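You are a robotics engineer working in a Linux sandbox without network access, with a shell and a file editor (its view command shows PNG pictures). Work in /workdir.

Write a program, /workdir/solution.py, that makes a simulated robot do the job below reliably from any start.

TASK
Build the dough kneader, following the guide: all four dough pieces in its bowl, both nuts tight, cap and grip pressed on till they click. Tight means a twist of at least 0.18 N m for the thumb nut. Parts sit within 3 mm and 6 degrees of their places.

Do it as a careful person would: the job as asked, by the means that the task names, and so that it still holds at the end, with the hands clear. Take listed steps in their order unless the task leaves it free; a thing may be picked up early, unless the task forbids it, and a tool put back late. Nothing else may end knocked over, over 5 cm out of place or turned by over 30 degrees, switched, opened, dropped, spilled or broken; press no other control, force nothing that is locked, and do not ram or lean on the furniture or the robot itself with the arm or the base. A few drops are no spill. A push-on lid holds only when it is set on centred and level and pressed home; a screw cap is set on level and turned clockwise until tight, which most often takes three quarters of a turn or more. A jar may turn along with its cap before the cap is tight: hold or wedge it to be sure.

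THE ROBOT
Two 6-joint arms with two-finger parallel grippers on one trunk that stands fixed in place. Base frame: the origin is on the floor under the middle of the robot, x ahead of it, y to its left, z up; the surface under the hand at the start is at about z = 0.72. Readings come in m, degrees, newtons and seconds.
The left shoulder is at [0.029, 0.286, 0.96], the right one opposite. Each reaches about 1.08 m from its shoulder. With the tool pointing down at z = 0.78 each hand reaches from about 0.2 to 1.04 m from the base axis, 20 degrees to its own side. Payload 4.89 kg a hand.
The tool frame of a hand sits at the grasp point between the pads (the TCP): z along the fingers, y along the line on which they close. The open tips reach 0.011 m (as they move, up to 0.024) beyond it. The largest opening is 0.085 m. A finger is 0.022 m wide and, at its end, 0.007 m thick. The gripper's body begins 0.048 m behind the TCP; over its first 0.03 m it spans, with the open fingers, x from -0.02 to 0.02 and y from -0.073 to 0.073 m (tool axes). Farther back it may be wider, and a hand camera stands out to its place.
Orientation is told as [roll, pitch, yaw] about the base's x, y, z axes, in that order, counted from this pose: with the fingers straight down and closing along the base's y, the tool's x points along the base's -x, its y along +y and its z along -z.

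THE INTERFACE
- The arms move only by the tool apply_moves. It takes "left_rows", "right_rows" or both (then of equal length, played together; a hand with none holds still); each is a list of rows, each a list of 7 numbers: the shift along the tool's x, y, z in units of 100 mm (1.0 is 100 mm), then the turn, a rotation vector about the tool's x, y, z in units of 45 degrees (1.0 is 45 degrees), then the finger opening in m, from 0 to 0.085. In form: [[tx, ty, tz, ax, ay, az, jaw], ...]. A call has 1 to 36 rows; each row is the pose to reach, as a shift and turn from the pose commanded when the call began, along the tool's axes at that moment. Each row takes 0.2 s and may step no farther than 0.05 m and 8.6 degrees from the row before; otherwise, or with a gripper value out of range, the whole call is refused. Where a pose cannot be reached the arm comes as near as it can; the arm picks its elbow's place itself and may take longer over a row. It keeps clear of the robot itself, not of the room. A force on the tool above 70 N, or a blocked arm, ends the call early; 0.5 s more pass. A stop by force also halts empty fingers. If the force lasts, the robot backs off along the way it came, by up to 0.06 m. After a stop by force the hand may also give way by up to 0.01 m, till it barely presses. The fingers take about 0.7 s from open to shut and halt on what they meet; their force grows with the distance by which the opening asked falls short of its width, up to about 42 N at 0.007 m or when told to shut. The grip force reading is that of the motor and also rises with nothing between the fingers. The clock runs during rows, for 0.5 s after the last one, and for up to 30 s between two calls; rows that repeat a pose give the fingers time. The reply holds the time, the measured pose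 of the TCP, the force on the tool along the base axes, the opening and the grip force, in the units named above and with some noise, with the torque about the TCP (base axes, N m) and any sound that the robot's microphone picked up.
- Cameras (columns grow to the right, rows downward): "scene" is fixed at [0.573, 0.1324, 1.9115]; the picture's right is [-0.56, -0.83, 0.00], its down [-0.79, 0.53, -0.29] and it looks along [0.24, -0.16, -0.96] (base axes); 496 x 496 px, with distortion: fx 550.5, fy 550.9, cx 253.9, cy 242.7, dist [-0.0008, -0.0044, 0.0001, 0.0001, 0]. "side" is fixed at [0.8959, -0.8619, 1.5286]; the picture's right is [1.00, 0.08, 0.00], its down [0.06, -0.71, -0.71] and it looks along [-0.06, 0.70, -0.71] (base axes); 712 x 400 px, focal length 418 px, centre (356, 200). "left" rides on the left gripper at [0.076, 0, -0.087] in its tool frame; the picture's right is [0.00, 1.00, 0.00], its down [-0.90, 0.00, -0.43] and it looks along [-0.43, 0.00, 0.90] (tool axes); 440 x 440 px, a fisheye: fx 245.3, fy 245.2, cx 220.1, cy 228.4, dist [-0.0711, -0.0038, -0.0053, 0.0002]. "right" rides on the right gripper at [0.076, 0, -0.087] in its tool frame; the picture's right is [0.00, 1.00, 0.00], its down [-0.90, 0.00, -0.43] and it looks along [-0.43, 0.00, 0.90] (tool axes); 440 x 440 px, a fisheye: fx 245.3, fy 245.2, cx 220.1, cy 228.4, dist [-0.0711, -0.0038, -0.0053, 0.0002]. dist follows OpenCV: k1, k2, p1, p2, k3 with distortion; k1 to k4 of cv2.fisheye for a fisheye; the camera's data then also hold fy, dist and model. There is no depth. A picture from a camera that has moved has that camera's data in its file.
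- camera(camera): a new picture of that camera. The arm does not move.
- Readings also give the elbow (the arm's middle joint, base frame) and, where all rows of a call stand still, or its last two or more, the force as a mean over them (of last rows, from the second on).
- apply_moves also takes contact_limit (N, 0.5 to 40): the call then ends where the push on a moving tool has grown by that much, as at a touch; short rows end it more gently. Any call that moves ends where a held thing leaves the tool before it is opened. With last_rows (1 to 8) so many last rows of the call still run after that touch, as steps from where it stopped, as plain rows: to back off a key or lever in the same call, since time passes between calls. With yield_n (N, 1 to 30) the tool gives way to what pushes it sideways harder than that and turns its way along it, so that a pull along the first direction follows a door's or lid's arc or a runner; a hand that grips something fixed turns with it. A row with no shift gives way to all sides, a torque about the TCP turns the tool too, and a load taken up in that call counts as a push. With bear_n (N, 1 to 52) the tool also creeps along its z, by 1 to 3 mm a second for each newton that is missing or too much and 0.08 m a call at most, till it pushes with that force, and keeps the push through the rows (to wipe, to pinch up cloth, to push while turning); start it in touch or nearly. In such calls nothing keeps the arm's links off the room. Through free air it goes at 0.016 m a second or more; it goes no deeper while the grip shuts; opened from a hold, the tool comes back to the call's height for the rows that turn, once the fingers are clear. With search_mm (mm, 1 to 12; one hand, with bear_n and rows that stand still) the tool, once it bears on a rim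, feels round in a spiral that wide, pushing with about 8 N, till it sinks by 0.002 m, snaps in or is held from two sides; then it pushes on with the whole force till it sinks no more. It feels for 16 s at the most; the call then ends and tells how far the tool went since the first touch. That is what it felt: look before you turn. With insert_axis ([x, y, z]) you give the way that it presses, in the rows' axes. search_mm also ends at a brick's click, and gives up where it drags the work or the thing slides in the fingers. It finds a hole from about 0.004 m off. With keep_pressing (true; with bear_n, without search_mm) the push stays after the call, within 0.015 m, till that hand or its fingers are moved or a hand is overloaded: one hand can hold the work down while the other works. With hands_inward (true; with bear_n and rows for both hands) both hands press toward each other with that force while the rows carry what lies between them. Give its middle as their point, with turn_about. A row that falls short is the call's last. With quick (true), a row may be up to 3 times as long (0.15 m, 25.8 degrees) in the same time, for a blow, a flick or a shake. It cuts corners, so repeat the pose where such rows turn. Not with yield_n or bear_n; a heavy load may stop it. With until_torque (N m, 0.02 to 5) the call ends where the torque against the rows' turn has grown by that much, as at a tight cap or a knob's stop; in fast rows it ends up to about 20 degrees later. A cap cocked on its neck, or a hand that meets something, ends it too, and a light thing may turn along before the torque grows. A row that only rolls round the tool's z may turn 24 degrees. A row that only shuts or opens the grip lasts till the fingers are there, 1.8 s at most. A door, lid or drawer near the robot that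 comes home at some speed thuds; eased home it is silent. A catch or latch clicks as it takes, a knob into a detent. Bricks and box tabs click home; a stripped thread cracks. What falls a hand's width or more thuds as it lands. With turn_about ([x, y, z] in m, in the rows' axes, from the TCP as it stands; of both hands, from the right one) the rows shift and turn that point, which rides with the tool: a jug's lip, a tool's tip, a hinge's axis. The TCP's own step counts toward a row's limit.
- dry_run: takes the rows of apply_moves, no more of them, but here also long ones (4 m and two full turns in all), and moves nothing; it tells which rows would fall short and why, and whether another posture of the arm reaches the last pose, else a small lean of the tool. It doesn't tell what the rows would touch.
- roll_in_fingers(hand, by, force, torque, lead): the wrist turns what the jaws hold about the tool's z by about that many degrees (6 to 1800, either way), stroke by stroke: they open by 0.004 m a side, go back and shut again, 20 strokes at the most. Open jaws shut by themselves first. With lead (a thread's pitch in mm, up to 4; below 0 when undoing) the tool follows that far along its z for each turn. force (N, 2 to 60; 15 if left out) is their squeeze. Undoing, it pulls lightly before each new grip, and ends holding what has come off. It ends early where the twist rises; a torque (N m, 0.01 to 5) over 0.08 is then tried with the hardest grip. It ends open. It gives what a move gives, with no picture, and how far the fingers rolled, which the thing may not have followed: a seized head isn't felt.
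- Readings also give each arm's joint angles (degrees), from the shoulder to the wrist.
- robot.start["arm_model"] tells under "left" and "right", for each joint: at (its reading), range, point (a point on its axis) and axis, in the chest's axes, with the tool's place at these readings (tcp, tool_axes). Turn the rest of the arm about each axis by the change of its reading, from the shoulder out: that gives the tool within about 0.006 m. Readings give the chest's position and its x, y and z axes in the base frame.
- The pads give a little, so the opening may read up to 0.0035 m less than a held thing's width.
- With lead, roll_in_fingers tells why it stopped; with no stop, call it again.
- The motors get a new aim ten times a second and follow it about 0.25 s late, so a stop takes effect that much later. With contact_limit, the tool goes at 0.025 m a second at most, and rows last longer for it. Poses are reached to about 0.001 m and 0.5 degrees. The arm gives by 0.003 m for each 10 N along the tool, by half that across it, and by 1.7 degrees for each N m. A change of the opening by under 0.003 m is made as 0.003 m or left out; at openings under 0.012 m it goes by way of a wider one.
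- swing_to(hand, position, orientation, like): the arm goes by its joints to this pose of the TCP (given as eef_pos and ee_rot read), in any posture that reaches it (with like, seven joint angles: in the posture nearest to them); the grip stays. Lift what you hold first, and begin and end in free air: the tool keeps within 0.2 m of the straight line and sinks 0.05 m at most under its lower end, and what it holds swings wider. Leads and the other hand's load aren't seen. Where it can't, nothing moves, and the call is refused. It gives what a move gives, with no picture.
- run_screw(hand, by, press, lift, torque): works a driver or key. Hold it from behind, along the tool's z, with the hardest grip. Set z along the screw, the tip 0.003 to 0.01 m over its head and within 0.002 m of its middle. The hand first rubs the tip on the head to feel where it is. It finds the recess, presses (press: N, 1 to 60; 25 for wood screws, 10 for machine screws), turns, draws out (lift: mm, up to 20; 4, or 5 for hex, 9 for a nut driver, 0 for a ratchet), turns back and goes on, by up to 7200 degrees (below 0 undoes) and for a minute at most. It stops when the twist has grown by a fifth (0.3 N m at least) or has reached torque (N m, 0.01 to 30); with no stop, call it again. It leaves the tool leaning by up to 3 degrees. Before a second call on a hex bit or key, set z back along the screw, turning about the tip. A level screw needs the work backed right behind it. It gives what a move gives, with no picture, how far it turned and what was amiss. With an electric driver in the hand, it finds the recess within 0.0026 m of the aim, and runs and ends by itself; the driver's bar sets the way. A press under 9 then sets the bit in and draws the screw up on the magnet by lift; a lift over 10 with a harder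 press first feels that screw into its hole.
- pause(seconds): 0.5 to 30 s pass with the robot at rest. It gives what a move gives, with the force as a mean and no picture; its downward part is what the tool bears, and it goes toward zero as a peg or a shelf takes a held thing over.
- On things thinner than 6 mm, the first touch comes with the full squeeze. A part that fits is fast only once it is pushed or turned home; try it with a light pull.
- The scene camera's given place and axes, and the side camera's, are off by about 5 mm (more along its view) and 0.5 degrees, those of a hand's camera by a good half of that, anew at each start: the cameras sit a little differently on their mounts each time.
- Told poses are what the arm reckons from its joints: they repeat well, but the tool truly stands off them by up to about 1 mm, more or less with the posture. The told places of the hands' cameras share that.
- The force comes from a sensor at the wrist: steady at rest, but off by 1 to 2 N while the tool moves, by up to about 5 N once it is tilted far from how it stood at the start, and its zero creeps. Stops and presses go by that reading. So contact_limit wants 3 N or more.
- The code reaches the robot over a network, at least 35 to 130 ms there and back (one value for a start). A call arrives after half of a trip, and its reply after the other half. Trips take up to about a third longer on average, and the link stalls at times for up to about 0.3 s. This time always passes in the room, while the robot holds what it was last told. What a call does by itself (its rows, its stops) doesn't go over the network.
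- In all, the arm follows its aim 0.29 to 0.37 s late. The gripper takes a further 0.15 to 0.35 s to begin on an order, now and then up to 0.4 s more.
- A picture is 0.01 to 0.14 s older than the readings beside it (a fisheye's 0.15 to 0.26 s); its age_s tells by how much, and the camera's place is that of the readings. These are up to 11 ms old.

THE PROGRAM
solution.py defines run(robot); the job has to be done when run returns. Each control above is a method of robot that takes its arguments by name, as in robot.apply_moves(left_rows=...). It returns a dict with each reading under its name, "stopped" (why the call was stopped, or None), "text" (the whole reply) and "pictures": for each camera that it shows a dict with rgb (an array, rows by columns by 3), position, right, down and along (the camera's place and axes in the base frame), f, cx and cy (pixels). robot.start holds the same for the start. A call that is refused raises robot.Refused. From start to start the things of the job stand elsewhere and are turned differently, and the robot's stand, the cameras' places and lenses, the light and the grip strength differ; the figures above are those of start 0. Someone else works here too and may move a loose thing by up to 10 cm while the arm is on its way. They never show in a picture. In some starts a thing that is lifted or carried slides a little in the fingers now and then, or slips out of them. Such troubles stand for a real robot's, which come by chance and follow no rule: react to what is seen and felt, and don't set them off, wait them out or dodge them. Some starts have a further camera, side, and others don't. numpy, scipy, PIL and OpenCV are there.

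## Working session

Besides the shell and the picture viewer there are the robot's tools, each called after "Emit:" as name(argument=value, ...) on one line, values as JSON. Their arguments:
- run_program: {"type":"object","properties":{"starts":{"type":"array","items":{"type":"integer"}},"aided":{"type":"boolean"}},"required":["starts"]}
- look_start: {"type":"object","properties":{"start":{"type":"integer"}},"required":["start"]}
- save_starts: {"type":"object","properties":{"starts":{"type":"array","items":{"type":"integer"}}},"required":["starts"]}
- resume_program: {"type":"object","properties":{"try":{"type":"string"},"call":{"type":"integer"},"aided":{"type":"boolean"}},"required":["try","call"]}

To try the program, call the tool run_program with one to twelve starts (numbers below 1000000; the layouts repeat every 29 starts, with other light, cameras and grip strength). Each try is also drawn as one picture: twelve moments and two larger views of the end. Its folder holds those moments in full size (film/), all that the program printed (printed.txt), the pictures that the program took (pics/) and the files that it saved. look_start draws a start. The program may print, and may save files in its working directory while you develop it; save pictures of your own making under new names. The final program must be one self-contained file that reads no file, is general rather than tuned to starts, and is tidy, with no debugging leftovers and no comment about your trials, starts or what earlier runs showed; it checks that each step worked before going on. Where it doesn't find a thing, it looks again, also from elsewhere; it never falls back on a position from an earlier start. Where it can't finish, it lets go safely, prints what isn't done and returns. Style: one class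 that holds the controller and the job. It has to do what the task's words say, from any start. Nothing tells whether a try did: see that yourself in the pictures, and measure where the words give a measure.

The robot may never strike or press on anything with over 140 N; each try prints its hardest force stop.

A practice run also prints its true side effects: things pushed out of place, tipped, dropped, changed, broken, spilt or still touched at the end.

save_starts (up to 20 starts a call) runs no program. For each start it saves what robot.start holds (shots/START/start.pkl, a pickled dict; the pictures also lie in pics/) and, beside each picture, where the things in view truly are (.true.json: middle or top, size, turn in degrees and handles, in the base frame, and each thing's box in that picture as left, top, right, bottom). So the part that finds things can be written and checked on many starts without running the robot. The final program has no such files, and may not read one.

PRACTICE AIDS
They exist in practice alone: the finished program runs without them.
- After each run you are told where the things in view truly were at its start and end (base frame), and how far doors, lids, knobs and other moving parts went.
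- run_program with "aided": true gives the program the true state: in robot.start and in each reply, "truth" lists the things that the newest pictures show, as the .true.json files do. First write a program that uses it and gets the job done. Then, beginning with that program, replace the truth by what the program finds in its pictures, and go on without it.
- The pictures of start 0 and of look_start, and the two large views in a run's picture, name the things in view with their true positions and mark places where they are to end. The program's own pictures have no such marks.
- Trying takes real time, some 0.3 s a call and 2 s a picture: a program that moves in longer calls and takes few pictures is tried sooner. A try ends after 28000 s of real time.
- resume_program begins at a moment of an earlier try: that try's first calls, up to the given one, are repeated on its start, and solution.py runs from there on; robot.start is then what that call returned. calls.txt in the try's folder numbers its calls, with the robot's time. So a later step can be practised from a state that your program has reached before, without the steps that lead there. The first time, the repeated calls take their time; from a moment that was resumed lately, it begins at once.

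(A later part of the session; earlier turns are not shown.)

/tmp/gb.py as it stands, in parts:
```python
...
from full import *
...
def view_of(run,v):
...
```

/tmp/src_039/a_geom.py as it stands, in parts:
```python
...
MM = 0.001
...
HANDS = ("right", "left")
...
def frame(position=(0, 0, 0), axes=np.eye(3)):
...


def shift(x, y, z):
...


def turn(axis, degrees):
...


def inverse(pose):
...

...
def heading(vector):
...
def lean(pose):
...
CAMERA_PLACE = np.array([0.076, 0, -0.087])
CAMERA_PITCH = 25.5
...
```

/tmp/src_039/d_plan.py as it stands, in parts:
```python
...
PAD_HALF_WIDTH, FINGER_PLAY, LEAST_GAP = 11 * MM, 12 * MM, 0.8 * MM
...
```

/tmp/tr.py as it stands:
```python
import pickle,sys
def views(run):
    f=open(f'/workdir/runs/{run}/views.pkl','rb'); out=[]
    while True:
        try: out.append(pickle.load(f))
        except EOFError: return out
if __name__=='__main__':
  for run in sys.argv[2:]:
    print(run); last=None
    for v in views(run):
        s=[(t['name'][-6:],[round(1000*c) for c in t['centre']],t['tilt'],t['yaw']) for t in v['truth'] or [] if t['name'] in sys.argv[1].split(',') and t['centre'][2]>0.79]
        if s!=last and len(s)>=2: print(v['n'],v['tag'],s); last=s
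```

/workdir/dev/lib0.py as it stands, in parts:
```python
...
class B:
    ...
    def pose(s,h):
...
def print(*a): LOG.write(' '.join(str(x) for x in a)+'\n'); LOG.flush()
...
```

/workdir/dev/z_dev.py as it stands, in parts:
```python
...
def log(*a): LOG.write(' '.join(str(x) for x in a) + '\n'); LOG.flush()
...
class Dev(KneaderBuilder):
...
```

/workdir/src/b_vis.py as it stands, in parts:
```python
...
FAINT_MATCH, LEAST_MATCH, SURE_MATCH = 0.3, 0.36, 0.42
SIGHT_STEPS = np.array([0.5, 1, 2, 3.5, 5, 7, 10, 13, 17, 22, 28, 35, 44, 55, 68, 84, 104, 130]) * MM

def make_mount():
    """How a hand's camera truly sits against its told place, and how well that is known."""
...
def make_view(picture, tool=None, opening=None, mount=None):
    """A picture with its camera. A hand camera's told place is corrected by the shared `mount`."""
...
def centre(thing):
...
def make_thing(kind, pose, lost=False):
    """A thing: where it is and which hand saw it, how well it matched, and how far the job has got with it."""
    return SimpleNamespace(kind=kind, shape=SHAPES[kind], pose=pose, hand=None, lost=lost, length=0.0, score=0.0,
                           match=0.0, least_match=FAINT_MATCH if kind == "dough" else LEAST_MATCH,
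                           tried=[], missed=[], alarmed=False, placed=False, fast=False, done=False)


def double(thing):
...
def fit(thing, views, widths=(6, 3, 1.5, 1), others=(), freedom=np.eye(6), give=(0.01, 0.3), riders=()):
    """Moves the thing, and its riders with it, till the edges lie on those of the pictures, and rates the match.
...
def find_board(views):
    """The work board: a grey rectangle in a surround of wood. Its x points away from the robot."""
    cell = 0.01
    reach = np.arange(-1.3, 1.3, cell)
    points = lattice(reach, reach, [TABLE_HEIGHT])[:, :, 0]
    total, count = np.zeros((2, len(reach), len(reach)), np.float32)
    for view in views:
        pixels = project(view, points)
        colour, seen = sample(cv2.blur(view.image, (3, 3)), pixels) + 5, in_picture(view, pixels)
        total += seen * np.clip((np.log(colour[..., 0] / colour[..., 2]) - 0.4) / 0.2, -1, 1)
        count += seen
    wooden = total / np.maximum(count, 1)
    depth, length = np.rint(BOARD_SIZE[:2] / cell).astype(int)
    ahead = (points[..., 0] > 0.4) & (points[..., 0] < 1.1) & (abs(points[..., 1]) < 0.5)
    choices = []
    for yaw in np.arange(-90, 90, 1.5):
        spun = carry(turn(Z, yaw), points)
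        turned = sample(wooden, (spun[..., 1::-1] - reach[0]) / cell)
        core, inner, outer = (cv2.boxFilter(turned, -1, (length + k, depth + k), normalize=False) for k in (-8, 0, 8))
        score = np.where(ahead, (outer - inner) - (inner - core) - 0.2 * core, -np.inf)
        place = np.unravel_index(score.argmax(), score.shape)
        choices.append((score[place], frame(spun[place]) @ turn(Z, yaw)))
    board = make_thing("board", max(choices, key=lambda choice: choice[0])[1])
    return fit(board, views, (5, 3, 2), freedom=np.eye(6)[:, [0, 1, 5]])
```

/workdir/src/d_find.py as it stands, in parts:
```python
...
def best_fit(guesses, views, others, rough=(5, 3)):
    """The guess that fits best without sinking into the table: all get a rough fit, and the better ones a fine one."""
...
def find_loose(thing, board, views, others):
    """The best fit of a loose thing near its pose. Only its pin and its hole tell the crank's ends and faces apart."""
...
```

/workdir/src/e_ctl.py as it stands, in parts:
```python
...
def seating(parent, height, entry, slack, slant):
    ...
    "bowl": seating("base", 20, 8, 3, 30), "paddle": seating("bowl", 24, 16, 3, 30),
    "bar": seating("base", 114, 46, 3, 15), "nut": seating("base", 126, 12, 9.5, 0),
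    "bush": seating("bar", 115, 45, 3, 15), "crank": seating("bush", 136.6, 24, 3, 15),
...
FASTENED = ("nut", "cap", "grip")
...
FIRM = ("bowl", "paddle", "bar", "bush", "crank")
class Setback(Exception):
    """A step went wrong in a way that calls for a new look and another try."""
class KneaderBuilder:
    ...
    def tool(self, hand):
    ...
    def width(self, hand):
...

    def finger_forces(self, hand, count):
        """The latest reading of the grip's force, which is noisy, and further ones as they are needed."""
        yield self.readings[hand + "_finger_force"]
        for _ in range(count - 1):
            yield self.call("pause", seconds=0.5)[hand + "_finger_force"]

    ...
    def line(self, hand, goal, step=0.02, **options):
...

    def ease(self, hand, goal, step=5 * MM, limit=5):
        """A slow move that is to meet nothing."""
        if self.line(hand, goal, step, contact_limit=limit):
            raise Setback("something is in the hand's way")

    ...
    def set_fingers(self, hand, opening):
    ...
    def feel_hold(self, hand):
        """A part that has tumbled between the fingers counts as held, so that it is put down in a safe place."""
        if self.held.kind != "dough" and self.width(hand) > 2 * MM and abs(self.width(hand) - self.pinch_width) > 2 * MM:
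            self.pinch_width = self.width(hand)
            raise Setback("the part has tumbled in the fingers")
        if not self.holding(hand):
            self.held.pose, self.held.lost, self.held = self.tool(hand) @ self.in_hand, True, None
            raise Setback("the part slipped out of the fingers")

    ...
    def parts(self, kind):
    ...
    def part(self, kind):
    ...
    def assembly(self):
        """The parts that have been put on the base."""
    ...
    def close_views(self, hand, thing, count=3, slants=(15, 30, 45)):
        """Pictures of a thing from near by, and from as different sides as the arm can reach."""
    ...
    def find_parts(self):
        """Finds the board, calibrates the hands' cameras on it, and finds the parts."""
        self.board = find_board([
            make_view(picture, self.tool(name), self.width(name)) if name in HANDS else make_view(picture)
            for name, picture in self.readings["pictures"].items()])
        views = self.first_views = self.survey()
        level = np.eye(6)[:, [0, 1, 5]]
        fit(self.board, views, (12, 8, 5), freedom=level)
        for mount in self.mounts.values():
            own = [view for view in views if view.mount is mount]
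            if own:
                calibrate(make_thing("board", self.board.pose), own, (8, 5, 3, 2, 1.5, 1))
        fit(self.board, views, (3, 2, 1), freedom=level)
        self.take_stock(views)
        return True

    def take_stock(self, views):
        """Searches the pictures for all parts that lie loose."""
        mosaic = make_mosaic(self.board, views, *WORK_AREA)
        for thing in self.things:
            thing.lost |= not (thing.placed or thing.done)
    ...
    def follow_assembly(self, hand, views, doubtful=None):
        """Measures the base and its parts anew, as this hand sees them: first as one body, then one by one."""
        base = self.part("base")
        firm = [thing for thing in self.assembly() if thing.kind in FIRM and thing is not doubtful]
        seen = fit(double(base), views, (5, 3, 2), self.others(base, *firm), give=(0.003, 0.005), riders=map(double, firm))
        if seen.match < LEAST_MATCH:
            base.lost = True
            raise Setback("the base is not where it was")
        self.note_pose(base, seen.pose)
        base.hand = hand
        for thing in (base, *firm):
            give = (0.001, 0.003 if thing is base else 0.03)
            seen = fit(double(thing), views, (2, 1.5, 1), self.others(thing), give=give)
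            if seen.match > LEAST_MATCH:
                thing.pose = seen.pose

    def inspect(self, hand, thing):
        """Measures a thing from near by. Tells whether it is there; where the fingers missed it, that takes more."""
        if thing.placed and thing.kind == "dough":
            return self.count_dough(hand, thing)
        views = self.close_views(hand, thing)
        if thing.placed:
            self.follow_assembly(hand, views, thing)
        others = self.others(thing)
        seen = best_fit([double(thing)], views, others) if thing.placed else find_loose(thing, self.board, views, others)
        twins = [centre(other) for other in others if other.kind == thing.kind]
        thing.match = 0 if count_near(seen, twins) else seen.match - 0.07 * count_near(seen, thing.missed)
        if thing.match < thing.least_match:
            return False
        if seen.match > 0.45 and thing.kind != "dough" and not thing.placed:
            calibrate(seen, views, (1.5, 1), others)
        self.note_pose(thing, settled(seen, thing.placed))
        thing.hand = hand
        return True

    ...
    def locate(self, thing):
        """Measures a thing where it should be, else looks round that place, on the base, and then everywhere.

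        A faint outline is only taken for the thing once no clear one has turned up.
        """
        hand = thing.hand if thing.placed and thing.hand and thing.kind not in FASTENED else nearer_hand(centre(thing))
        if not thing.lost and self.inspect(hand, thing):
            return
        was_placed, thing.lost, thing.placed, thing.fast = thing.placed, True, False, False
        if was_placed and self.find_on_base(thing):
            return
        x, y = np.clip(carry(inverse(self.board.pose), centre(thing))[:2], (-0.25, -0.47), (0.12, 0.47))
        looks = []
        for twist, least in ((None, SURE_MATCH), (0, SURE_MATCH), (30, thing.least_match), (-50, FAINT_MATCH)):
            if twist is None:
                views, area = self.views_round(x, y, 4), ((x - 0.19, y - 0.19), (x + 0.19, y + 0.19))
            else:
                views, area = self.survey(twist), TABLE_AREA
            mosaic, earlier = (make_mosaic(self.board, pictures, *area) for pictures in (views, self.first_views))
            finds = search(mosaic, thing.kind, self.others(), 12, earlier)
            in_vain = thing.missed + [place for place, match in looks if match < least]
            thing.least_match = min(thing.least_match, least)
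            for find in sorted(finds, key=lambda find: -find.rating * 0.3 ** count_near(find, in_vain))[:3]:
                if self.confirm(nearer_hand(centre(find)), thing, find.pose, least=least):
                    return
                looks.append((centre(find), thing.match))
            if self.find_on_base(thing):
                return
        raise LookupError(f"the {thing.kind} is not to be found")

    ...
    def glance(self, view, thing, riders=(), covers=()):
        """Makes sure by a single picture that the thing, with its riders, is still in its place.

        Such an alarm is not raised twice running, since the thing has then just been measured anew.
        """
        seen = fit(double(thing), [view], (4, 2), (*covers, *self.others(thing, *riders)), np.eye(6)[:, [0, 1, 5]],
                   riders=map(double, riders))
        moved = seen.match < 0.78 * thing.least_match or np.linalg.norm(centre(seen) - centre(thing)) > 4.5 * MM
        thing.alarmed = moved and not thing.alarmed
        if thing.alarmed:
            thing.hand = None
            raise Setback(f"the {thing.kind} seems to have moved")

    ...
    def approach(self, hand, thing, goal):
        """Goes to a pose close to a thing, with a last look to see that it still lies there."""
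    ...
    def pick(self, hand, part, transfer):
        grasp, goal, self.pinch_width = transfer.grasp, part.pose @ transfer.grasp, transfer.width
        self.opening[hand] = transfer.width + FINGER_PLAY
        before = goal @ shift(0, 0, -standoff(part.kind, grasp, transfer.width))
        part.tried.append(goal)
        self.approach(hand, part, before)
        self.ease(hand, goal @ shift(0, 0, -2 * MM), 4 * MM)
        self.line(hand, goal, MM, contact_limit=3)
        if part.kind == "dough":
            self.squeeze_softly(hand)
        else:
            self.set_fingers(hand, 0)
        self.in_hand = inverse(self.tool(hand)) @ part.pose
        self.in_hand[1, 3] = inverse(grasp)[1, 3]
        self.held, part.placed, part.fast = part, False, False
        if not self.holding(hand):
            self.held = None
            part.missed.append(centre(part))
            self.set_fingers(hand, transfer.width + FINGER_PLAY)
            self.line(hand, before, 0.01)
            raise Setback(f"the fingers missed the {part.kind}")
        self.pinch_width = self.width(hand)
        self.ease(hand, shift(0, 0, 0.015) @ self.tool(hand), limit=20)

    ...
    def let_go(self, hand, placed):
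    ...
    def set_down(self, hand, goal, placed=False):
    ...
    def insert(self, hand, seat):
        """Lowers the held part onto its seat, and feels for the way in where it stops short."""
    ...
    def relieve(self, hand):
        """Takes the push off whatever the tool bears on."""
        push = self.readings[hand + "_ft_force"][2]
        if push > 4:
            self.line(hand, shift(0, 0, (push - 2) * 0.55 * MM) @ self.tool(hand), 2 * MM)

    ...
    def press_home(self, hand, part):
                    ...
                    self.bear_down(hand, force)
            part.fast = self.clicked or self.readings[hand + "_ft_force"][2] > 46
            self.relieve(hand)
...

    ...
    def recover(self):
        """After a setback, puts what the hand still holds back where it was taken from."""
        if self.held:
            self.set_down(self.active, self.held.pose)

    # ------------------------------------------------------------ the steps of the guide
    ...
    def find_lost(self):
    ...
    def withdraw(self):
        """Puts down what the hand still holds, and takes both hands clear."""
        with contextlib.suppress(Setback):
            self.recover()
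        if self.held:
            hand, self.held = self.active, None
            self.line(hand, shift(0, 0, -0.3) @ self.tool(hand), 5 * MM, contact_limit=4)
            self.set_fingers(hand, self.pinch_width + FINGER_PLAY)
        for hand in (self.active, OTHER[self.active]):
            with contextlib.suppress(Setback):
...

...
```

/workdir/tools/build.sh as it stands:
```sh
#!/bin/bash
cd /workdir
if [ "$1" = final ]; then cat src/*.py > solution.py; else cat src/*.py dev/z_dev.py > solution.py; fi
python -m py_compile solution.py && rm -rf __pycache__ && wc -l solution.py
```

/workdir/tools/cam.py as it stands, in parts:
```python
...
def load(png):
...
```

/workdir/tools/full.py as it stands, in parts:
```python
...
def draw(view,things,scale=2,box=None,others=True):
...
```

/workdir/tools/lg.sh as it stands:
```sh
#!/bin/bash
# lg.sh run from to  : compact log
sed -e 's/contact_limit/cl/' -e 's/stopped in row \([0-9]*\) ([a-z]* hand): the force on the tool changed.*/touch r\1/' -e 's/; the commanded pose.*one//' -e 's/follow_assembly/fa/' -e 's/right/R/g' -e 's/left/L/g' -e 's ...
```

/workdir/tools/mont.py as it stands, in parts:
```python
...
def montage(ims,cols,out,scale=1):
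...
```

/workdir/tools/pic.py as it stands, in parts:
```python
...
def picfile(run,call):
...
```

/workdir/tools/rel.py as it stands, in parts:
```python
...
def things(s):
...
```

```bash
cd /workdir && cat > /tmp/off.py <<'EOF'
import sys; sys.path.insert(0,'/tmp')
from gb import *
def view_final(run,call,mounts,w=0.085):
    f,c=picfile(run,call); assert c==call,(c,call)
    p=json.load(open(f[:-3]+'json')); p['rgb']=cv2.imread(f)[:,:,::-1]; hand=f.split('_')[-1][:-4]
    for k in ('position','right','down','along'): p[k]=np.array(p[k])
    cam=frame(p['position'],np.stack([p[k] for k in ('right','down','along')],1))
    a=np.radians(CAMERA_PITCH); rel=frame(CAMERA_PLACE,np.array([[0,1,0],[-np.cos(a),0,-np.sin(a)],[-np.sin(a),0,np.cos(a)]]).T)
    m=make_mount(); m.pose=mounts[hand]
    return make_view(p,cam@inverse(rel),w,m)
EOF
cat > /tmp/o305.py <<'EOF'
from off import *
V=views('041_start305'); v=[v for v in V if v['n']<=467][-1]
mounts={h:[u['mount'] for u in V if u['hand']==h and u['n']<=467][-1] for h in HANDS}
T=[make_thing(k,p) for k,p,pl,l,h in v['things'] if pl or k=='base']
base=T[0]; firm=[t for t in T if t.kind in FIRM]; nut=[t for t in T if t.kind=='nut' and centre(t)[0]>0.75][0]
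ims=[]
for calls in ((428,430,432),(434,436,438)):
    ws=[view_final('040_start305',c,mounts) for c in calls]
    b=fit(double(base),ws,(5,3,2),[t for t in T[1:] if t.kind not in FIRM],give=(0.003,0.005),riders=[double(t) for t in firm])
    print('base',b.match,centre(b)-centre(base),heading(b.pose[:3,0]))
    n=best_fit([double(nut)],ws,[t for t in T if t is not nut]); print('nut',n.match,centre(n)-centre(nut),lean(n.pose))
    ims+=[draw(w,[t for t in T if t.kind!='dough'],1) for w in ws]
montage(ims,3,'/workdir/v/a.png',1.0)
EOF
cd /tmp && sed -n 18,30p /workdir/tools/full.py; OMP_NUM_THREADS=1 python o305.py
```

```text
        for p in (px+.5)*scale-.5: 
            im[int(round(p[1])),int(round(p[0]))]=(0,255,0)
            if scale<=2: im[int(round(p[1]))+1,int(round(p[0]))]=(0,255,0)
    if box is not None:
        c=(project(view,box[0])*scale).astype(int); r=box[1]
        im=cv2.copyMakeBorder(im,r,r,r,r,0); c=np.clip(c,0,440*scale); im=im[c[1]:c[1]+2*r,c[0]:c[0]+2*r]
    return im
base 0.38529476627607023 [-0.00669279 -0.00302178  0.00039394] 3.818580752635553
nut 0.16679103692606018 [-3.11330642e-03  4.70112588e-05 -2.86904493e-03] 8.730262127785977
base 0.36785069028364836 [-0.00629955 -0.00278269 -0.00018743] 3.9009521514872962
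nut 0.1492101515088788 [-0.00458249  0.00050288  0.00031082] 9.740278996783818
```

View /workdir/v/a.png

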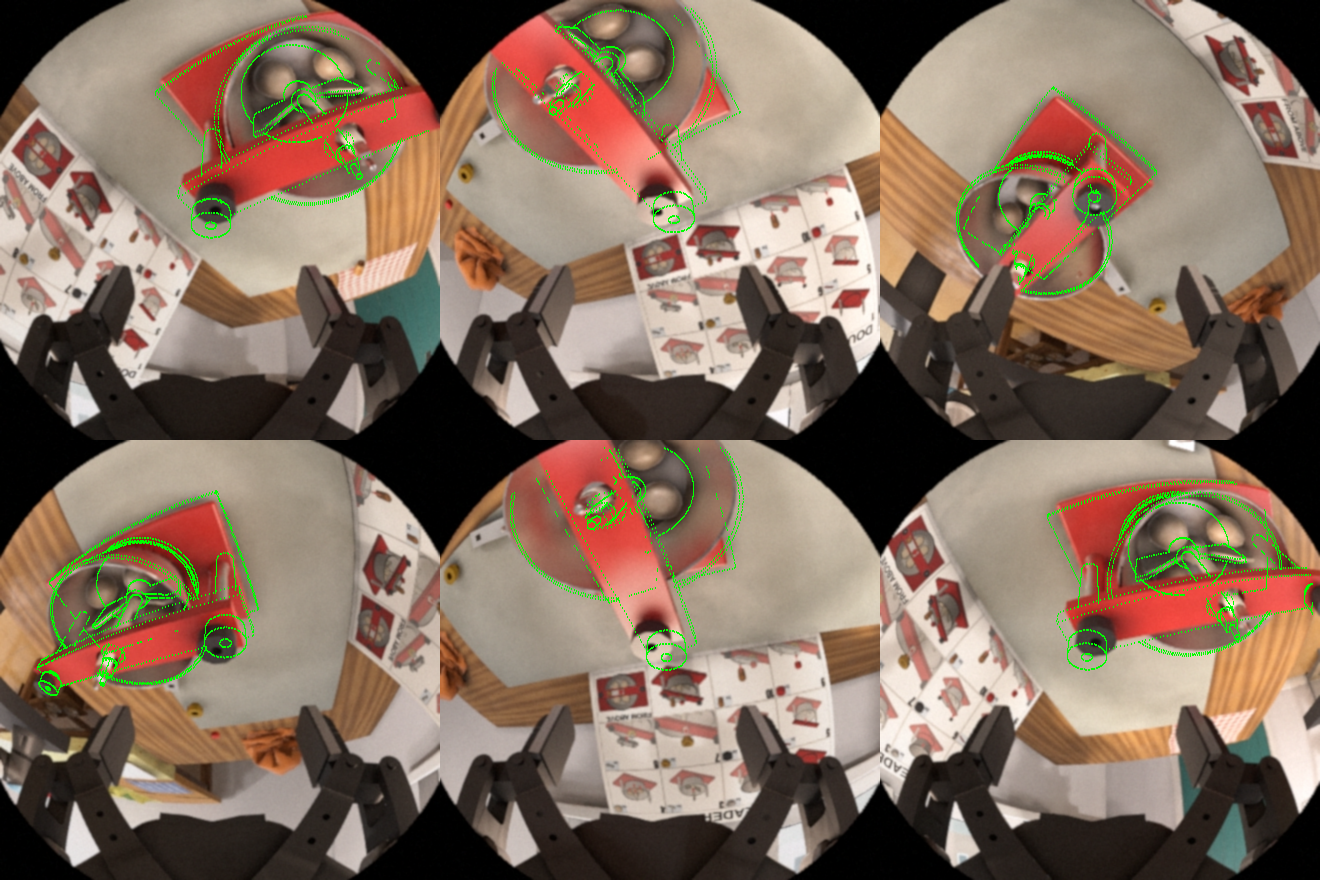

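```bash
cd /tmp && cat > /tmp/o305b.py <<'EOF'
from off import *
V=views('041_start305'); v=[v for v in V if v['n']<=467][-1]
mounts={h:[u['mount'] for u in V if u['hand']==h and u['n']<=467][-1] for h in HANDS}
T=[make_thing(k,p) for k,p,pl,l,h in v['things'] if pl or k=='base']
base=T[0]; firm=[t for t in T if t.kind in FIRM]; nut=[t for t in T if t.kind=='nut' and centre(t)[0]>0.75][0]
print('041 base',centre(base),heading(base.pose[:3,0]))
for calls,w in (((325,327,329),.085),((344,),.0275),((356,358,360),.085),((416,),.0275),((428,430,432),.085),((434,436,438),.085),((440,),.04),((447,),.0275),((479,),.0275)):
    ws=[view_final('040_start305',c,mounts,w) for c in calls]; best=None
    for dx in (0,-0.01,0.01):
        S=shift(dx,0,0); riders=[make_thing(t.kind,S@t.pose) for t in firm]
        b=fit(make_thing('base',S@base.pose),ws,(8,5,3,2,1.5),freedom=np.eye(6) if len(calls)>1 else np.eye(6)[:,[0,1,5]],riders=riders)
        if not best or b.match>best[0].match: best=b,riders
    b,riders=best
    print(calls,f'base {b.match:.2f}',((centre(b)-centre(base))*1000).round(1),round(heading(b.pose[:3,0]),1),'lean',lean(b.pose).round(1),end=' ')
    if len(calls)>1 and calls[0]>420:
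        for dz in (0,0.00475):
            g=make_thing('nut',shift(0,0,dz)@b.pose@inverse(base.pose)@nut.pose); c=centre(g)
            n=best_fit([g],ws,[b,*riders]); print(f'| nut {n.match:.2f}',((centre(n)-c)*1000).round(1),lean(n.pose).round(1),end=' ')
    print()
EOF
OMP_NUM_THREADS=1 python o305b.py; /workdir/tools/lg.sh 041_start305 "advance nut call 437" "advance bush" | cut -c1-200
```

```text
041 base [ 0.71656098 -0.13414708  0.79608004] 4.409089411178911
(325, 327, 329) base 0.51 [0.1 0.1 1.1] 4.4 lean 0.4 
(344,) base 0.41 [1.5 1.2 0. ] 5.2 lean 0.6 
(356, 358, 360) base 0.47 [-3.7 -0.6  0.2] 4.4 lean 0.5 
(416,) base 0.46 [-3.  -0.4  0. ] 4.4 lean 0.6 
(428, 430, 432) base 0.48 [-9.5 -3.1  0.8] 1.7 lean 0.7 | nut 0.64 [ 0.9 -0.5 -4.4] 1.4 | nut 0.23 [ 0.9 -0.3  3.5] 8.4 
(434, 436, 438) base 0.47 [-9.7 -3.4  1.2] 1.8 lean 0.4 | nut 0.66 [ 0.7 -0.7 -4. ] 2.8 | nut 0.18 [ 0.7 -0.4  2.8] 0.8 
(440,) base 0.45 [-9.1 -3.5  0. ] 1.9 lean 0.6 
(447,) base 0.21 [-5.9 -1.7  0. ] 1.4 lean 0.6 
(479,) base 0.22 [7.2 2.2 0. ] 3.6 lean 0.6 
== advance nut call 437 t 1159 cpu 114 pics 137
  > locate nut
   views till # 443
  inspect R nut  True 0.64 at [841.7 -358.2 738.0] lean 0.0 yaw -1 | minus truth [-0.3 0.8 -0.0] tilt 0 yaw -157.0
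  > pick R nut
   # 445 camera
  > glance nut
     fit glance nut match 0.50 score 61 moved [-0.1 0.4 0.0] rot [ 0.  -0.  -0.1]
   # 446 1179s R=5 cl=5 [842.2 -358.4 778.5] [0.2, -0.1, -0.7] F [-0.7, -0.7, 1.5] w 39.6 f 0.1  
   # 447 1181s R=7 cl=5 [841.5 -358.3 756.9] [0.2, -0.1, -0.7] F [-1.0, -0.3, 1.0] w 39.6 f 0.1  
   # 448 1182s R=4 cl=3 [841.5 -357.9 755.3] [-0.3, 0.0, -0.7] F [-0.2, -0.9, 1.6] w 39.6 f 0.0  
   # 449 1184s R=4 [841.6 -358.0 755.3] [-0.2, 0.5, -0.7] F [-0.5, -1.3, 1.4] w 26.7 f 35.6  
   # 450 1186s R=5 cl=20 [841.8 -358.0 770.0] [-0.3, 0.5, -0.7] F [-0.2, -0.4, 0.7] w 26.7 f 36.0  
  > insert R
  > check_hold R
   # 452 camera
     fit check_hold nut match 0.68 score 79 moved [0.0 -0.0 0.0] rot [-0.  0.  0.]
     fit check_hold nut match 0.62 score 68 moved [0.1 0.0 0.1] rot [ 0.  0. -0.]
     fit check_hold nut match 0.68 score 79 moved [0.0 -0.0 0.0] rot [-0.  0.  0.]
     fit check_hold nut match 0.69 score 80 moved [0.3 0.0 0.4] rot [-0.  -0.7  0. ]
     fit check_hold nut match 0.16 score -17 moved [0.0 -0.1 0.0] rot [ 0. -0. -0.]
     fit check_hold nut match 0.64 score 71 moved [1.3 0.1 1.6] rot [-0.  -0.3  0. ]
     fit check_hold nut match 0.09 score -30 moved [0.0 -0.0 -0.0] rot [ 0. -0.  0.]
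     fit check_hold nut match 0.23 score -4 moved [-1.5 -0.1 -0.8] rot [-0. -4.  0.]
     fit check_hold nut match 0.26 score 1 moved [0.0 -0.0 0.0] rot [ 0. -0. -0.]
     fit check_hold nut match 0.27 score 3 moved [-0.7 -0.1 -0.6] rot [ 0.   0.2 -0. ]
  > glance base
     fit glance base match 0.54 score 757 moved [-0.2 0.6 0.0] rot [-0.  0. -0.]
     held at [819.6 -125.3 890.0] lean 1.5 yaw 4 | minus truth [-0.4 0.7 0.0] tilt 1 yaw -152.0
   # 453 1191s R=2 cl=5 [821.1 -126.3 907.9] [-0.2, 0.6, 4.4] F [-0.9, -0.8, 1.2] w 26.7 f 36.1  
   # 454 1193s R=5 cl=4 [820.9 -126.6 895.9] [-0.2, 0.6, 4.4] F [-0.4, -1.4, 1.3] w 26.7 f 35.7  
   # 455 1195s R=14 cl=4 [821.2 -126.2 889.0] [-0.2, 0.6, 4.4] F [-0.5, -0.3, 2.3] w 26.7 f 36.2 STOP touch r7
  > tighten R nut
   # 456 1250s hand=R by=720 lead=1.25 torque=0.26 [821.0 -126.0 887.8] [-0.3, 1.5, 4.7] F [-1.3, -1.3, 0.6] w 40.7 f 0.0  fingers rolled: 720.0 | strokes: 6
   # 457 1305s hand=R by=720 lead=1.25 torque=0.26 [821.4 -126.1 886.5] [-0.5, 1.7, 4.8] F [-0.2, -0.8, 0.9] w 40.7 f 0.1  fingers rolled: 720.0 | strokes: 6
   # 458 1359s hand=R by=720 lead=1.25 torque=0.26 [821.0 -126.0 884.0] [-0.5, 1.7, 4.2] F [0.2, -1.3, 0.3] w 40.7 f 0.0  fingers rolled: 720.0 | strokes: 6
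   # 459 1372s hand=R by=720 lead=1.25 torque=0.26 [820.9 -126.0 884.1] [-0.3, 1.7, -4.0] F [0.3, -0.8, 0.5] w 40.7 f 0.1 STOP the twist at the wrist rose to the torque asked for fingers rolled: 0.0 |
   # 460 1374s R=4 [820.9 -126.0 884.1] [-0.3, 1.7, -4.0] F [-0.1, -0.9, 0.9] w 40.7 f 0.1  
   # 461 1376s R=5 [821.8 -126.2 908.8] [-0.3, 1.7, -4.0] F [-0.5, -0.7, 0.8] w 40.7 f 0.1  
== advance nut call 461 t 1376 cpu 116 pics 142
  > locate nut
   views till # 467
  > fa R nut
     fit fa base match 0.54 score 2346 moved [-0.8 0.3 0.7] rot [-0.1 -0.1 -0.1]
     fit fa base match 0.41 score 297 moved [0.9 0.0 -0.0] rot [ 0. -0. -0.]
     fit fa paddle match 0.42 score 262 moved [-0.1 -0.1 -0.1] rot [-0.4 -0.  -0.1]
  inspect R nut placed True 0.63 at [821.5 -126.2 863.6] lean 1.7 yaw -6 | minus truth [-0.5 0.8 -0.4] tilt 1 yaw -162.0
  in_place nut True [ 0.5 -0.4  1.1]  fast True
```

```bash
cd /workdir && python - <<'EOF'
import re,glob
out={}
for f in sorted(glob.glob('runs/0[2-4]*/log.txt')):
    L=open(f).read().split('\n'); kind=None
    for i,l in enumerate(L):
        m=re.match(r'\s+> pick \w+ (\w+)',l)
        if m: kind=m[1]
        if l.startswith('  > insert'):
            rows=[]
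            for x in L[i+1:i+60]:
                if x.startswith('==') or 'tighten' in x or 'let_go' in x: break
                m=re.match(r'\s+# \d+ (\d+)s (.*?) \[([^\]]*)\]',x)
                if m: rows.append((m[2],float(m[3].split()[2]),int(m[1]),'STOP' in x))
            if len(rows)>=3 and 'contact_limit=4' in rows[2][0]:
                entry=dict(bowl=8,paddle=16,bar=46,nut=12,bush=45,crank=24,cap=8,grip=21)[kind]
                h=lambda r: round(entry+4-(rows[1][1]-r[1]),1)
                s=[(h(r),r[2]-p[2]) for p,r in zip(rows[2:],rows[3:]) if 'search' in r[0]]
                out.setdefault(kind,[]).append((h(rows[2]),s,f[5:-8]))
for k,v in out.items():
    print(k,len(v),sorted(x[0] for x in v if not x[1]) if k=='nut' else '')
    print('   searched:',[(a,b) for a,b,c in v if b][:24])
EOF
for s in 300 301 302 303 304 305 306 307 308 309; do awk -v s=$s 'BEGIN{printf "%s: ",s} {d=$2-p; p=$2; if($NF=="apply_moves" && d>11 && $1>60) printf "%s(%.0f) ",$1,d} END{print ""}' runs/040_start$s/calls.txt; done
```

```text
bowl 44 
   searched: []
paddle 44 
   searched: []
bar 48 
   searched: [(26.3, [(0.3, 4)]), (25.7, [(1.5, 9)]), (22.9, [(-1.3, 5)]), (4.3, [(4.2, 5)]), (18.8, [(-0.6, 20)]), (22.9, [(-1.0, 5)]), (23.4, [(-1.0, 5)]), (46.1, [(46.1, 17), (46.0, 17), (46.0, 17)]), (5.0, [(-0.1, 7)]), (22.6, [(-0.5, 9)]), (6.8, [(6.6, 7)]), (11.5, [(-2.4, 7)]), (5.6, [(2.2, 18)]), (44.2, [(44.1, 18), (44.0, 17), (44.2, 17)]), (20.6, [(-2.5, 19)]), (44.5, [(44.6, 18), (44.5, 17), (44.4, 17)]), (45.6, [(45.4, 18), (45.5, 17), (45.5, 17)])]
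nut 86 [6.4, 6.8, 6.9, 7.1, 7.2, 7.2, 7.2, 7.6, 7.6, 7.7, 7.8, 7.8, 7.8, 7.9, 7.9, 8.0, 8.0, 8.1, 8.2, 8.2, 8.3, 8.4, 8.4, 8.4, 8.5, 8.5, 8.5, 8.6, 8.6, 8.8, 8.9, 9.1, 9.2, 9.2, 9.2]
   searched: [(11.7, [(6.7, 7)]), (12.6, [(8.9, 5)]), (11.8, [(7.4, 6)]), (12.4, [(7.8, 7)]), (12.1, [(7.2, 6)]), (13.2, [(8.9, 17)]), (11.7, [(7.4, 8)]), (12.2, [(7.3, 8)]), (12.1, [(7.2, 6)]), (10.4, [(8.3, 18)]), (11.5, [(6.7, 14)]), (13.0, [(7.9, 6)]), (11.2, [(6.4, 8)]), (11.4, [(8.1, 6)]), (13.0, [(9.3, 6)]), (14.1, [(9.4, 6)]), (11.0, [(8.0, 6)]), (10.8, [(6.2, 7)]), (10.9, [(8.2, 6)]), (12.2, [(6.9, 18)]), (11.7, [(7.1, 10)]), (12.5, [(9.3, 7)]), (13.1, [(7.5, 7)]), (10.6, [(5.6, 14)])]
bush 42 
   searched: [(3.3, [(-0.4, 6)]), (3.8, [(-0.5, 18)])]
crank 50 
   searched: [(5.3, [(0.4, 11)]), (14.5, [(2.5, 9)]), (12.6, [(0.6, 9)]), (14.4, [(-1.2, 18)]), (13.0, [(0.9, 8)]), (2.5, [(2.4, 17)])]
cap 40 
   searched: [(7.2, [(0.8, 5)])]
grip 37 
   searched: []
300: 
301: 77(23) 
302: 474(28) 
303: 77(23) 468(21) 524(12) 632(17) 651(18) 
304: 503(12) 519(12) 
305: 348(15) 420(17) 
306: 435(12) 
307: 448(12) 
308: 
309: 
```

```bash
cd /workdir && python - <<'EOF'
import re,glob,numpy as np
out={}
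for f in sorted(glob.glob('runs/0[2-4]*/log.txt')):
    L=open(f).read().split('\n')
    for i,l in enumerate(L):
        m=re.match(r'\s+> (pick|pull_base) \w+ (\w+)',l)
        if not m: continue
        rows=[]
        for x in L[i+1:i+90]:
            if x.startswith('==') or re.match(r'\s+> (insert|set_down|pick)',x): break
            r=re.match(r'\s+# \d+ (\d+)s (.*?) \[.*F \[([^\]]*)\]',x)
            if r: rows.append((r[2],np.array(r[3].split(','),float),'STOP' in x))
        lift=[r for r in rows if 'contact_limit=20' in r[0]]
        if lift and len(rows)>3:
            out.setdefault(m[2],[]).append((lift[0][1][2]-rows[0][1][2],lift[0][2]))
for k,v in out.items(): print(k,len(v),np.percentile([a for a,b in v],[0,2,50,98,100]).round(1),'stops',sum(b for a,b in v))
EOF
```

```text
bowl 49 [-4.7 -4.1 -3.2 -2.6 -2.5] stops 0
paddle 83 [-2.2 -2.1 -1.2 -0.4  0. ] stops 1
dough 214 [-1.9 -1.7 -0.9  0.   0.3] stops 8
bar 58 [-4.8 -4.4 -3.4 -2.5 -2.3] stops 0
nut 174 [-2.  -1.7 -0.8  0.   0.3] stops 0
bush 58 [-2.6 -2.5 -1.2 -0.6 -0.6] stops 1
crank 80 [-2.2 -2.  -1.3 -0.4 -0.2] stops 0
cap 52 [-2.  -1.9 -0.7  0.4  0.5] stops 0
grip 106 [-1.7 -1.6 -0.8  0.   0.3] stops 0
base 10 [-7.1 -7.  -5.  -2.8 -2.6] stops 0
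```

```bash
cd /workdir && python - <<'EOF'
p='src/e_ctl.py'; s=open(p).read()
def rep(a,b):
    global s
    assert s.count(a)==1,a
    s=s.replace(a,b)
rep('"nut": seating("base", 126, 12, 9.5, 0)','"nut": seating("base", 126, 12, 10, 0)')
rep('''        """Measures the base and its parts anew, as this hand sees them: first as one body, then one by one."""
        base = self.part("base")
        firm = [thing for thing in self.assembly() if thing.kind in FIRM and thing is not doubtful]
        seen = fit(double(base), views, (5, 3, 2), self.others(base, *firm), give=(0.003, 0.005), riders=map(double, firm))
        if seen.match < LEAST_MATCH:''','''        """Measures the base and its parts anew, as this hand sees them: first as one body, then one by one.

        That body is fitted both from where it stood and as if it had slid on the board.
        """
        base = self.part("base")
        firm = [thing for thing in self.assembly() if thing.kind in FIRM and thing is not doubtful]
        rest = self.others(base, *firm)
        still, slid = ([double(thing) for thing in (base, *firm)] for _ in range(2))
        fit(slid[0], views, (12, 8, 5, 3), rest, SLIDING, riders=slid[1:])
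        for first, *riders in (still, slid):
            fit(first, views, (5, 3, 2), rest, give=(0.003, 0.005), riders=riders)
        seen = slid[0] if slid[0].match > still[0].match + 0.02 else still[0]
        if seen.match < LEAST_MATCH:''')
rep('''        views = self.close_views(hand, thing)
        if thing.placed:
            self.follow_assembly(hand, views, thing)
        others = self.others(thing)
        seen = best_fit([double(thing)], views, others) if thing.placed else find_loose(thing, self.board, views, others)
''','''        views, others, unmoved = self.close_views(hand, thing), self.others(thing), double(thing)
        if thing.placed:
            self.follow_assembly(hand, views, thing)
            seen = best_fit([double(thing), unmoved], views, others)
        else:
            seen = find_loose(thing, self.board, views, others)
''')
rep('''        was_placed, thing.lost, thing.placed, thing.fast = thing.placed, True, False, False
''','''        was_placed, thing.lost, thing.placed = thing.placed, True, False
''')
rep('''        level = np.eye(6)[:, [0, 1, 5]]
        fit(self.board, views, (12, 8, 5), freedom=level)''','''        fit(self.board, views, (12, 8, 5), freedom=SLIDING)''')
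rep("fit(self.board, views, (3, 2, 1), freedom=level)","fit(self.board, views, (3, 2, 1), freedom=SLIDING)")
rep('''(*covers, *self.others(thing, *riders)), np.eye(6)[:, [0, 1, 5]],
                   riders=map(double, riders))''','''(*covers, *self.others(thing, *riders)), SLIDING,
                   riders=map(double, riders))''')
rep('''        self.approach(hand, part, before)
        self.ease(hand, goal @ shift(0, 0, -2 * MM), 4 * MM)''','''        self.approach(hand, part, before)
        unladen, was_placed, was_fast = self.push(hand), part.placed, part.fast
        self.ease(hand, goal @ shift(0, 0, -2 * MM), 4 * MM)''')
rep('''        self.pinch_width = self.width(hand)
        self.ease(hand, shift(0, 0, 0.015) @ self.tool(hand), limit=20)
''','''        self.pinch_width, gripped = self.width(hand), self.tool(hand)
        stopped = self.line(hand, shift(0, 0, 0.015) @ gripped, 5 * MM, contact_limit=20)
        if stopped or (part.kind in FASTENED and unladen - self.push(hand) > 4):
            self.line(hand, gripped, 3 * MM, contact_limit=30)
            self.let_go(hand, was_placed)
            part.fast = was_fast
            raise Setback(f"the {part.kind} does not come loose")
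''')
rep('''    def finger_forces(self, hand, count):''','''    def push(self, hand):
        """How hard the tool is pushed upward."""
        return self.readings[hand + "_ft_force"][2]

    def finger_forces(self, hand, count):''')
rep('''        push = self.readings[hand + "_ft_force"][2]
        if push > 4:
            self.line(hand, shift(0, 0, (push - 2) * 0.55 * MM) @ self.tool(hand), 2 * MM)''','''        if self.push(hand) > 4:
            self.line(hand, shift(0, 0, (self.push(hand) - 2) * 0.55 * MM) @ self.tool(hand), 2 * MM)''')
rep('''self.clicked or self.readings[hand + "_ft_force"][2] > 46''','''self.clicked or self.push(hand) > 46''')
rep('''    def ease(self, hand, goal, step=5 * MM, limit=5):
        """A slow move that is to meet nothing."""
        if self.line(hand, goal, step, contact_limit=limit):''','''    def ease(self, hand, goal, step=5 * MM):
        """A slow move that is to meet nothing."""
        if self.line(hand, goal, step, contact_limit=5):''')
rep('''        """After a setback, puts what the hand still holds back where it was taken from."""
        if self.held:
            self.set_down(self.active, self.held.pose)
''','''        """After a setback, puts what the hand still holds back where it was taken from, or else straight down."""
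        hand = self.active
        for _ in range(3):
            with contextlib.suppress(Setback):
                if self.held:
                    self.set_down(hand, self.held.pose)
        if self.held:
            part, self.held = self.held, None
            self.line(hand, shift(0, 0, -0.3) @ self.tool(hand), 5 * MM, contact_limit=4)
            self.held, part.lost = part, True
            self.let_go(hand, placed=False)
''')
rep('''        with contextlib.suppress(Setback):
            self.recover()
        if self.held:
            hand, self.held = self.active, None
            self.line(hand, shift(0, 0, -0.3) @ self.tool(hand), 5 * MM, contact_limit=4)
            self.set_fingers(hand, self.pinch_width + FINGER_PLAY)
        for hand''','''        with contextlib.suppress(Setback):
            self.recover()
        for hand''')
rep('''            return True
        self.find_lost()
        for self.ground''','''            return True
        if part.fast and not part.doubted:
            part.doubted = base.lost = True
            raise Setback(f"the {part.kind} is not seen where it was felt to take")
        self.find_lost()
        for self.ground''')
open(p,'w').write(s)
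p='src/b_vis.py'; s=open(p).read()
rep("tried=[], missed=[], alarmed=False, placed=False","tried=[], missed=[], alarmed=False, doubted=False, placed=False")
rep("freedom=np.eye(6)[:, [0, 1, 5]])","freedom=SLIDING)")
rep("SIGHT_STEPS =","SLIDING = np.eye(6)[:, [0, 1, 5]]\nSIGHT_STEPS =")
open(p,'w').write(s)
EOF
grep -n "limit=" src/e_ctl.py | grep -v contact_limit; tools/build.sh
cat > /tmp/o305c.py <<'EOF'
from off import *
V=views('041_start305'); v=[v for v in V if v['n']<=467][-1]
mounts={h:[u['mount'] for u in V if u['hand']==h and u['n']<=467][-1] for h in HANDS}
ws=[view_final('040_start305',c,mounts) for c in (428,430,432)]
class R: start={}
def builder(S):
    b=KneaderBuilder(R); b.things=[]
    for k,p,pl,l,h in v['things']:
        t=make_thing(k,(S if pl or k=='base' else np.eye(4))@p); t.placed=pl; b.things.append(t)
    return b
for dx,dy,a in ((0,0,0),(-3.5,-.5,0),(-9.5,-3.1,-2.7),(4,0,0),(0,8,3),(-20,5,-6),(-9,12,0),(10,10,5),(30,0,0)):
    c=centre(builder(np.eye(4)).part('base')); b=builder(frame(c+np.array([dx,dy,0])*MM)@turn(Z,a)@frame(-c))
    nut=[t for t in b.parts('nut') if centre(t)[0]>0.75][0]; t0=time.time()
    try: b.follow_assembly('right',ws,nut)
    except Setback as e: print(dx,dy,a,e); continue
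    print(dx,dy,a,((centre(b.part('base'))-c)*1000).round(1),round(heading(b.part('base').pose[:3,0]),1),f'{time.time()-t0:.1f}s')
EOF
cd /tmp; OMP_NUM_THREADS=1 python o305c.py
```

```text
2255 solution.py
0 0 0 [-9.2 -3.5  0.8] 1.7 1.3s
-3.5 -0.5 0 [-9.2 -3.4  0.8] 1.7 1.2s
-9.5 -3.1 -2.7 [-9.2 -3.5  0.8] 1.7 1.2s
4 0 0 [-9.2 -3.4  0.8] 1.7 1.3s
0 8 3 [-9.2 -3.4  0.7] 1.7 1.3s
-20 5 -6 [-9.2 -3.4  0.8] 1.7 1.3s
-9 12 0 [-9.2 -3.4  0.7] 1.6 1.3s
10 10 5 the base is not where it was
30 0 0 the base is not where it was
```

```bash
cd /tmp && cat > /tmp/reg_fa.py <<'EOF'
import re
from off import *
for run in sys.argv[1:]:
    V=views(run); byn={v['n']:i for i,v in enumerate(V)}; last=None; out=[]
    for line in open(f'/workdir/runs/{run}/log.txt'):
        m=re.match(r'\s+views till # (\d+)',line)
        if m: last=int(m[1])
        m=re.match(r'\s+> follow_assembly \w+ ?(\w*)',line)
        if not m or last not in byn: continue
        vs=V[byn[last]-2:byn[last]+1]; ws=[view_of(run,v) for v in vs]
        T=[(make_thing(k,p),pl,l) for k,p,pl,l,h in vs[-1]['things']]; base=T[0][0]
        firm=[t for t,pl,l in T if pl and t.kind in FIRM and t.kind!=m[1]]; rest=[t for t,pl,l in T[1:] if not l and not any(t is f for f in firm)]
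        still,slid=([double(t) for t in (base,*firm)] for _ in range(2))
        fit(slid[0],ws,(12,8,5,3),rest,SLIDING,riders=slid[1:])
        for first,*riders in (still,slid): fit(first,ws,(5,3,2),rest,give=(0.003,0.005),riders=riders)
        d=np.linalg.norm(centre(slid[0])-centre(still[0]))*1000; a=heading((inverse(still[0].pose)@slid[0].pose)[:3,0])
        out.append(f"{m[1][:3]}:{slid[0].match-still[0].match:+.2f}/{d:.1f}/{a:.1f}" if (d>0.5 or abs(a)>0.4 or slid[0].match>still[0].match+0.02) else '.')
    print(run,*out,flush=True)
EOF
export OMP_NUM_THREADS=1; timeout 550 python reg_fa.py 039_start200 039_start174 039_start177 039_start184 041_start305 & timeout 550 python reg_fa.py 039_start186 039_start188 039_start189 039_start198; wait
```

```text
039_start186 . . . . . . . . . . . . . . . . . .
039_start200 . . . . . . . . . :-0.00/0.5/-0.4 . . . . . . . . . . .
039_start174 . . . . . . . . . . . . nut:+0.01/0.4/0.6 . . . . .
039_start188 . . . . . . . . . . . . . . . . . . . . . . . .
039_start177 . . . . . . . . . . . . . . . . . . . . . .
039_start189 . . . . . . . . . . . . . . . . . . .
039_start184 . . . . . . . . . . . . . . . .
039_start198 . . . . . . . . . . . . . . . . . . .
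041_start305 . . . . . . . . . . . . . . . . . .
```

```bash
cd /workdir && cat > /tmp/x_wrong.py <<'EOF'
_ip = Dev.in_place
WRONG = {'nut': 2, 'cap': 1}
def in_place(self, part):
    ok = _ip(self, part)
    if ok and part.fast and WRONG.get(part.kind):
        WRONG[part.kind] -= 1; log('  FORCED WRONG'); return False
    return ok
Dev.in_place = in_place
EOF
python tools/mk.py 041_start305 461 /tmp/x_wrong.py
```

```text
ok
```

Emit:
resume_program(try="041_start305", call=461, aided=true)

```text
start 305: the program ran to its end; ended at 1826 s after 170 calls; force stops 0; side effects: none; picture: runs/042_start305/film.png
truly, at the start (base frame, m): kneader base middle [0.718, -0.134, 0.797], turned -176.0 degrees; kneader bowl middle [0.882, 0.155, 0.769], turned -90.0 degrees; dough paddle middle [0.917, -0.325, 0.797], turned -90.0 degrees; dough piece middle [0.755, 0.265, 0.745], turned 132.0 degrees; dough piece middle [0.62, 0.235, 0.737], turned -45.0 degrees; dough piece middle [0.755, 0.147, 0.745], turned -103.0 degrees; dough piece middle [0.675, 0.071, 0.745], turned -169.0 degrees; cross bar middle [0.838, -0.382, 0.735], turned -91.0 degrees; brass bush middle [0.687, -0.424, 0.739], turned 95.0 degrees; crank arm middle [0.684, -0.303, 0.747], turned 73.0 degrees; thumb nut middle [0.995, -0.514, 0.733], turned -175.0 degrees; thumb nut middle [0.933, -0.516, 0.738], turned -14.0 degrees; red cap middle [0.684, -0.589, 0.727], turned -54.0 degrees; wooden grip middle [0.68, 0.331, 0.741], turned 171.0 degrees
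truly, at the end (base frame, m): kneader base middle [0.717, -0.134, 0.797], turned -176.0 degrees; kneader bowl middle [0.717, -0.133, 0.788], turned -118.0 degrees; dough paddle middle [0.716, -0.134, 0.82], turned 4.0 degrees; dough piece middle [0.744, -0.162, 0.768], turned 97.0 degrees; dough piece middle [0.736, -0.109, 0.77], turned 14.0 degrees; dough piece middle [0.692, -0.162, 0.767], turned -43.0 degrees; dough piece middle [0.684, -0.111, 0.767], turned 174.0 degrees; cross bar middle [0.716, -0.134, 0.848], turned 4.0 degrees; brass bush middle [0.687, -0.424, 0.739], turned 95.0 degrees; crank arm middle [0.684, -0.303, 0.747], turned 73.0 degrees; thumb nut middle [0.822, -0.127, 0.864], turned -162.0 degrees; thumb nut middle [0.61, -0.142, 0.861], turned 12.0 degrees; red cap middle [0.684, -0.589, 0.727], turned -54.0 degrees; wooden grip middle [0.68, 0.331, 0.741], turned 171.0 degrees; napkin middle [0.611, 0.489, 0.72], its own corners [[0.478, 0.625, 0.721], [0.474, 0.365, 0.721], [0.737, 0.358, 0.721], [0.741, 0.618, 0.722]], 100% lying open; kitchen scale tare button middle [0.225, -0.689, 0.779], slid to -0.0 (shut 0.0, open 0.002)
truly, parts that move: kitchen scale tare button slides from 0 (shut) to 2 (open) mm: -0 at the start, -0 to -0 on the way, -0 at the end
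Not done: nut, bush, crank, cap, grip (the base is not to be found).
```

```bash
cd /workdir && tools/lg.sh 042_start305 "" "" | head -70 | cut -c1-170
```

```text
== find_parts  call 461 t 1376 cpu 0 pics 0
== set_up_base  call 461 t 1376 cpu 0 pics 0
  > locate base
   views till # 467
  inspect R base  True 0.37 at [713.2 -135.4 800.0] lean 1.3 yaw 4 | minus truth [-3.8 -1.4 3.0] tilt 1 yaw -176.0
== advance nut call 467 t 1388 cpu 3 pics 3
  > locate nut
   views till # 473
  > fa R nut
     fit fa base match 0.55 score 2785 moved [2.6 2.2 0.0] rot [-0.  -0.  -0.1]
     fit fa base match 0.56 score 2866 moved [2.1 1.7 -2.6] rot [-0.8  0.3  0. ]
     fit fa base match 0.56 score 2866 moved [-0.3 -0.5 -2.7] rot [-0.8  0.2  0.1]
     fit fa base match 0.36 score 322 moved [-1.4 -0.4 0.1] rot [-0.  0.  0.]
  inspect R nut placed True 0.66 at [821.6 -126.3 864.0] lean 2.1 yaw -4 | minus truth [-0.4 0.7 -0.0] tilt 1 yaw -162.0
  in_place nut True [ 2.9 -0.5  1.7]  fast True
  FORCED WRONG
  SETBACK the nut is not seen where it was felt to take
== advance nut call 473 t 1401 cpu 5 pics 6
  > locate base
   high views till # 482
  > find_on_base base
   high views till # 532
  > find_on_base base
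   high views till # 581
  > find_on_base base
   high views till # 630
  > find_on_base base
Traceback (most recent call last):
  File "solution.py", line 2211, in logged
    try: return step(*a)
                ~~~~^^^^
  File "solution.py", line 2009, in advance
    if (base.lost or not base.done) and not self.set_up_base():
                                            ~~~~~~~~~~~~~~~~^^
  File "solution.py", line 1978, in set_up_base
    self.locate(base)
    ~~~~~~~~~~~^^^^^^
  File "solution.py", line 2236, in method
    try: return getattr(KneaderBuilder, name)(self, *a, **k)
                ~~~~~~~~~~~~~~~~~~~~~~~~~~~~~^^^^^^^^^^^^^^^
  File "solution.py", line 1553, in locate
    raise LookupError(f"the {thing.kind} is not to be found")
LookupError: the base is not to be found

END call 631 t 1826 cpu 89 pics 70
```

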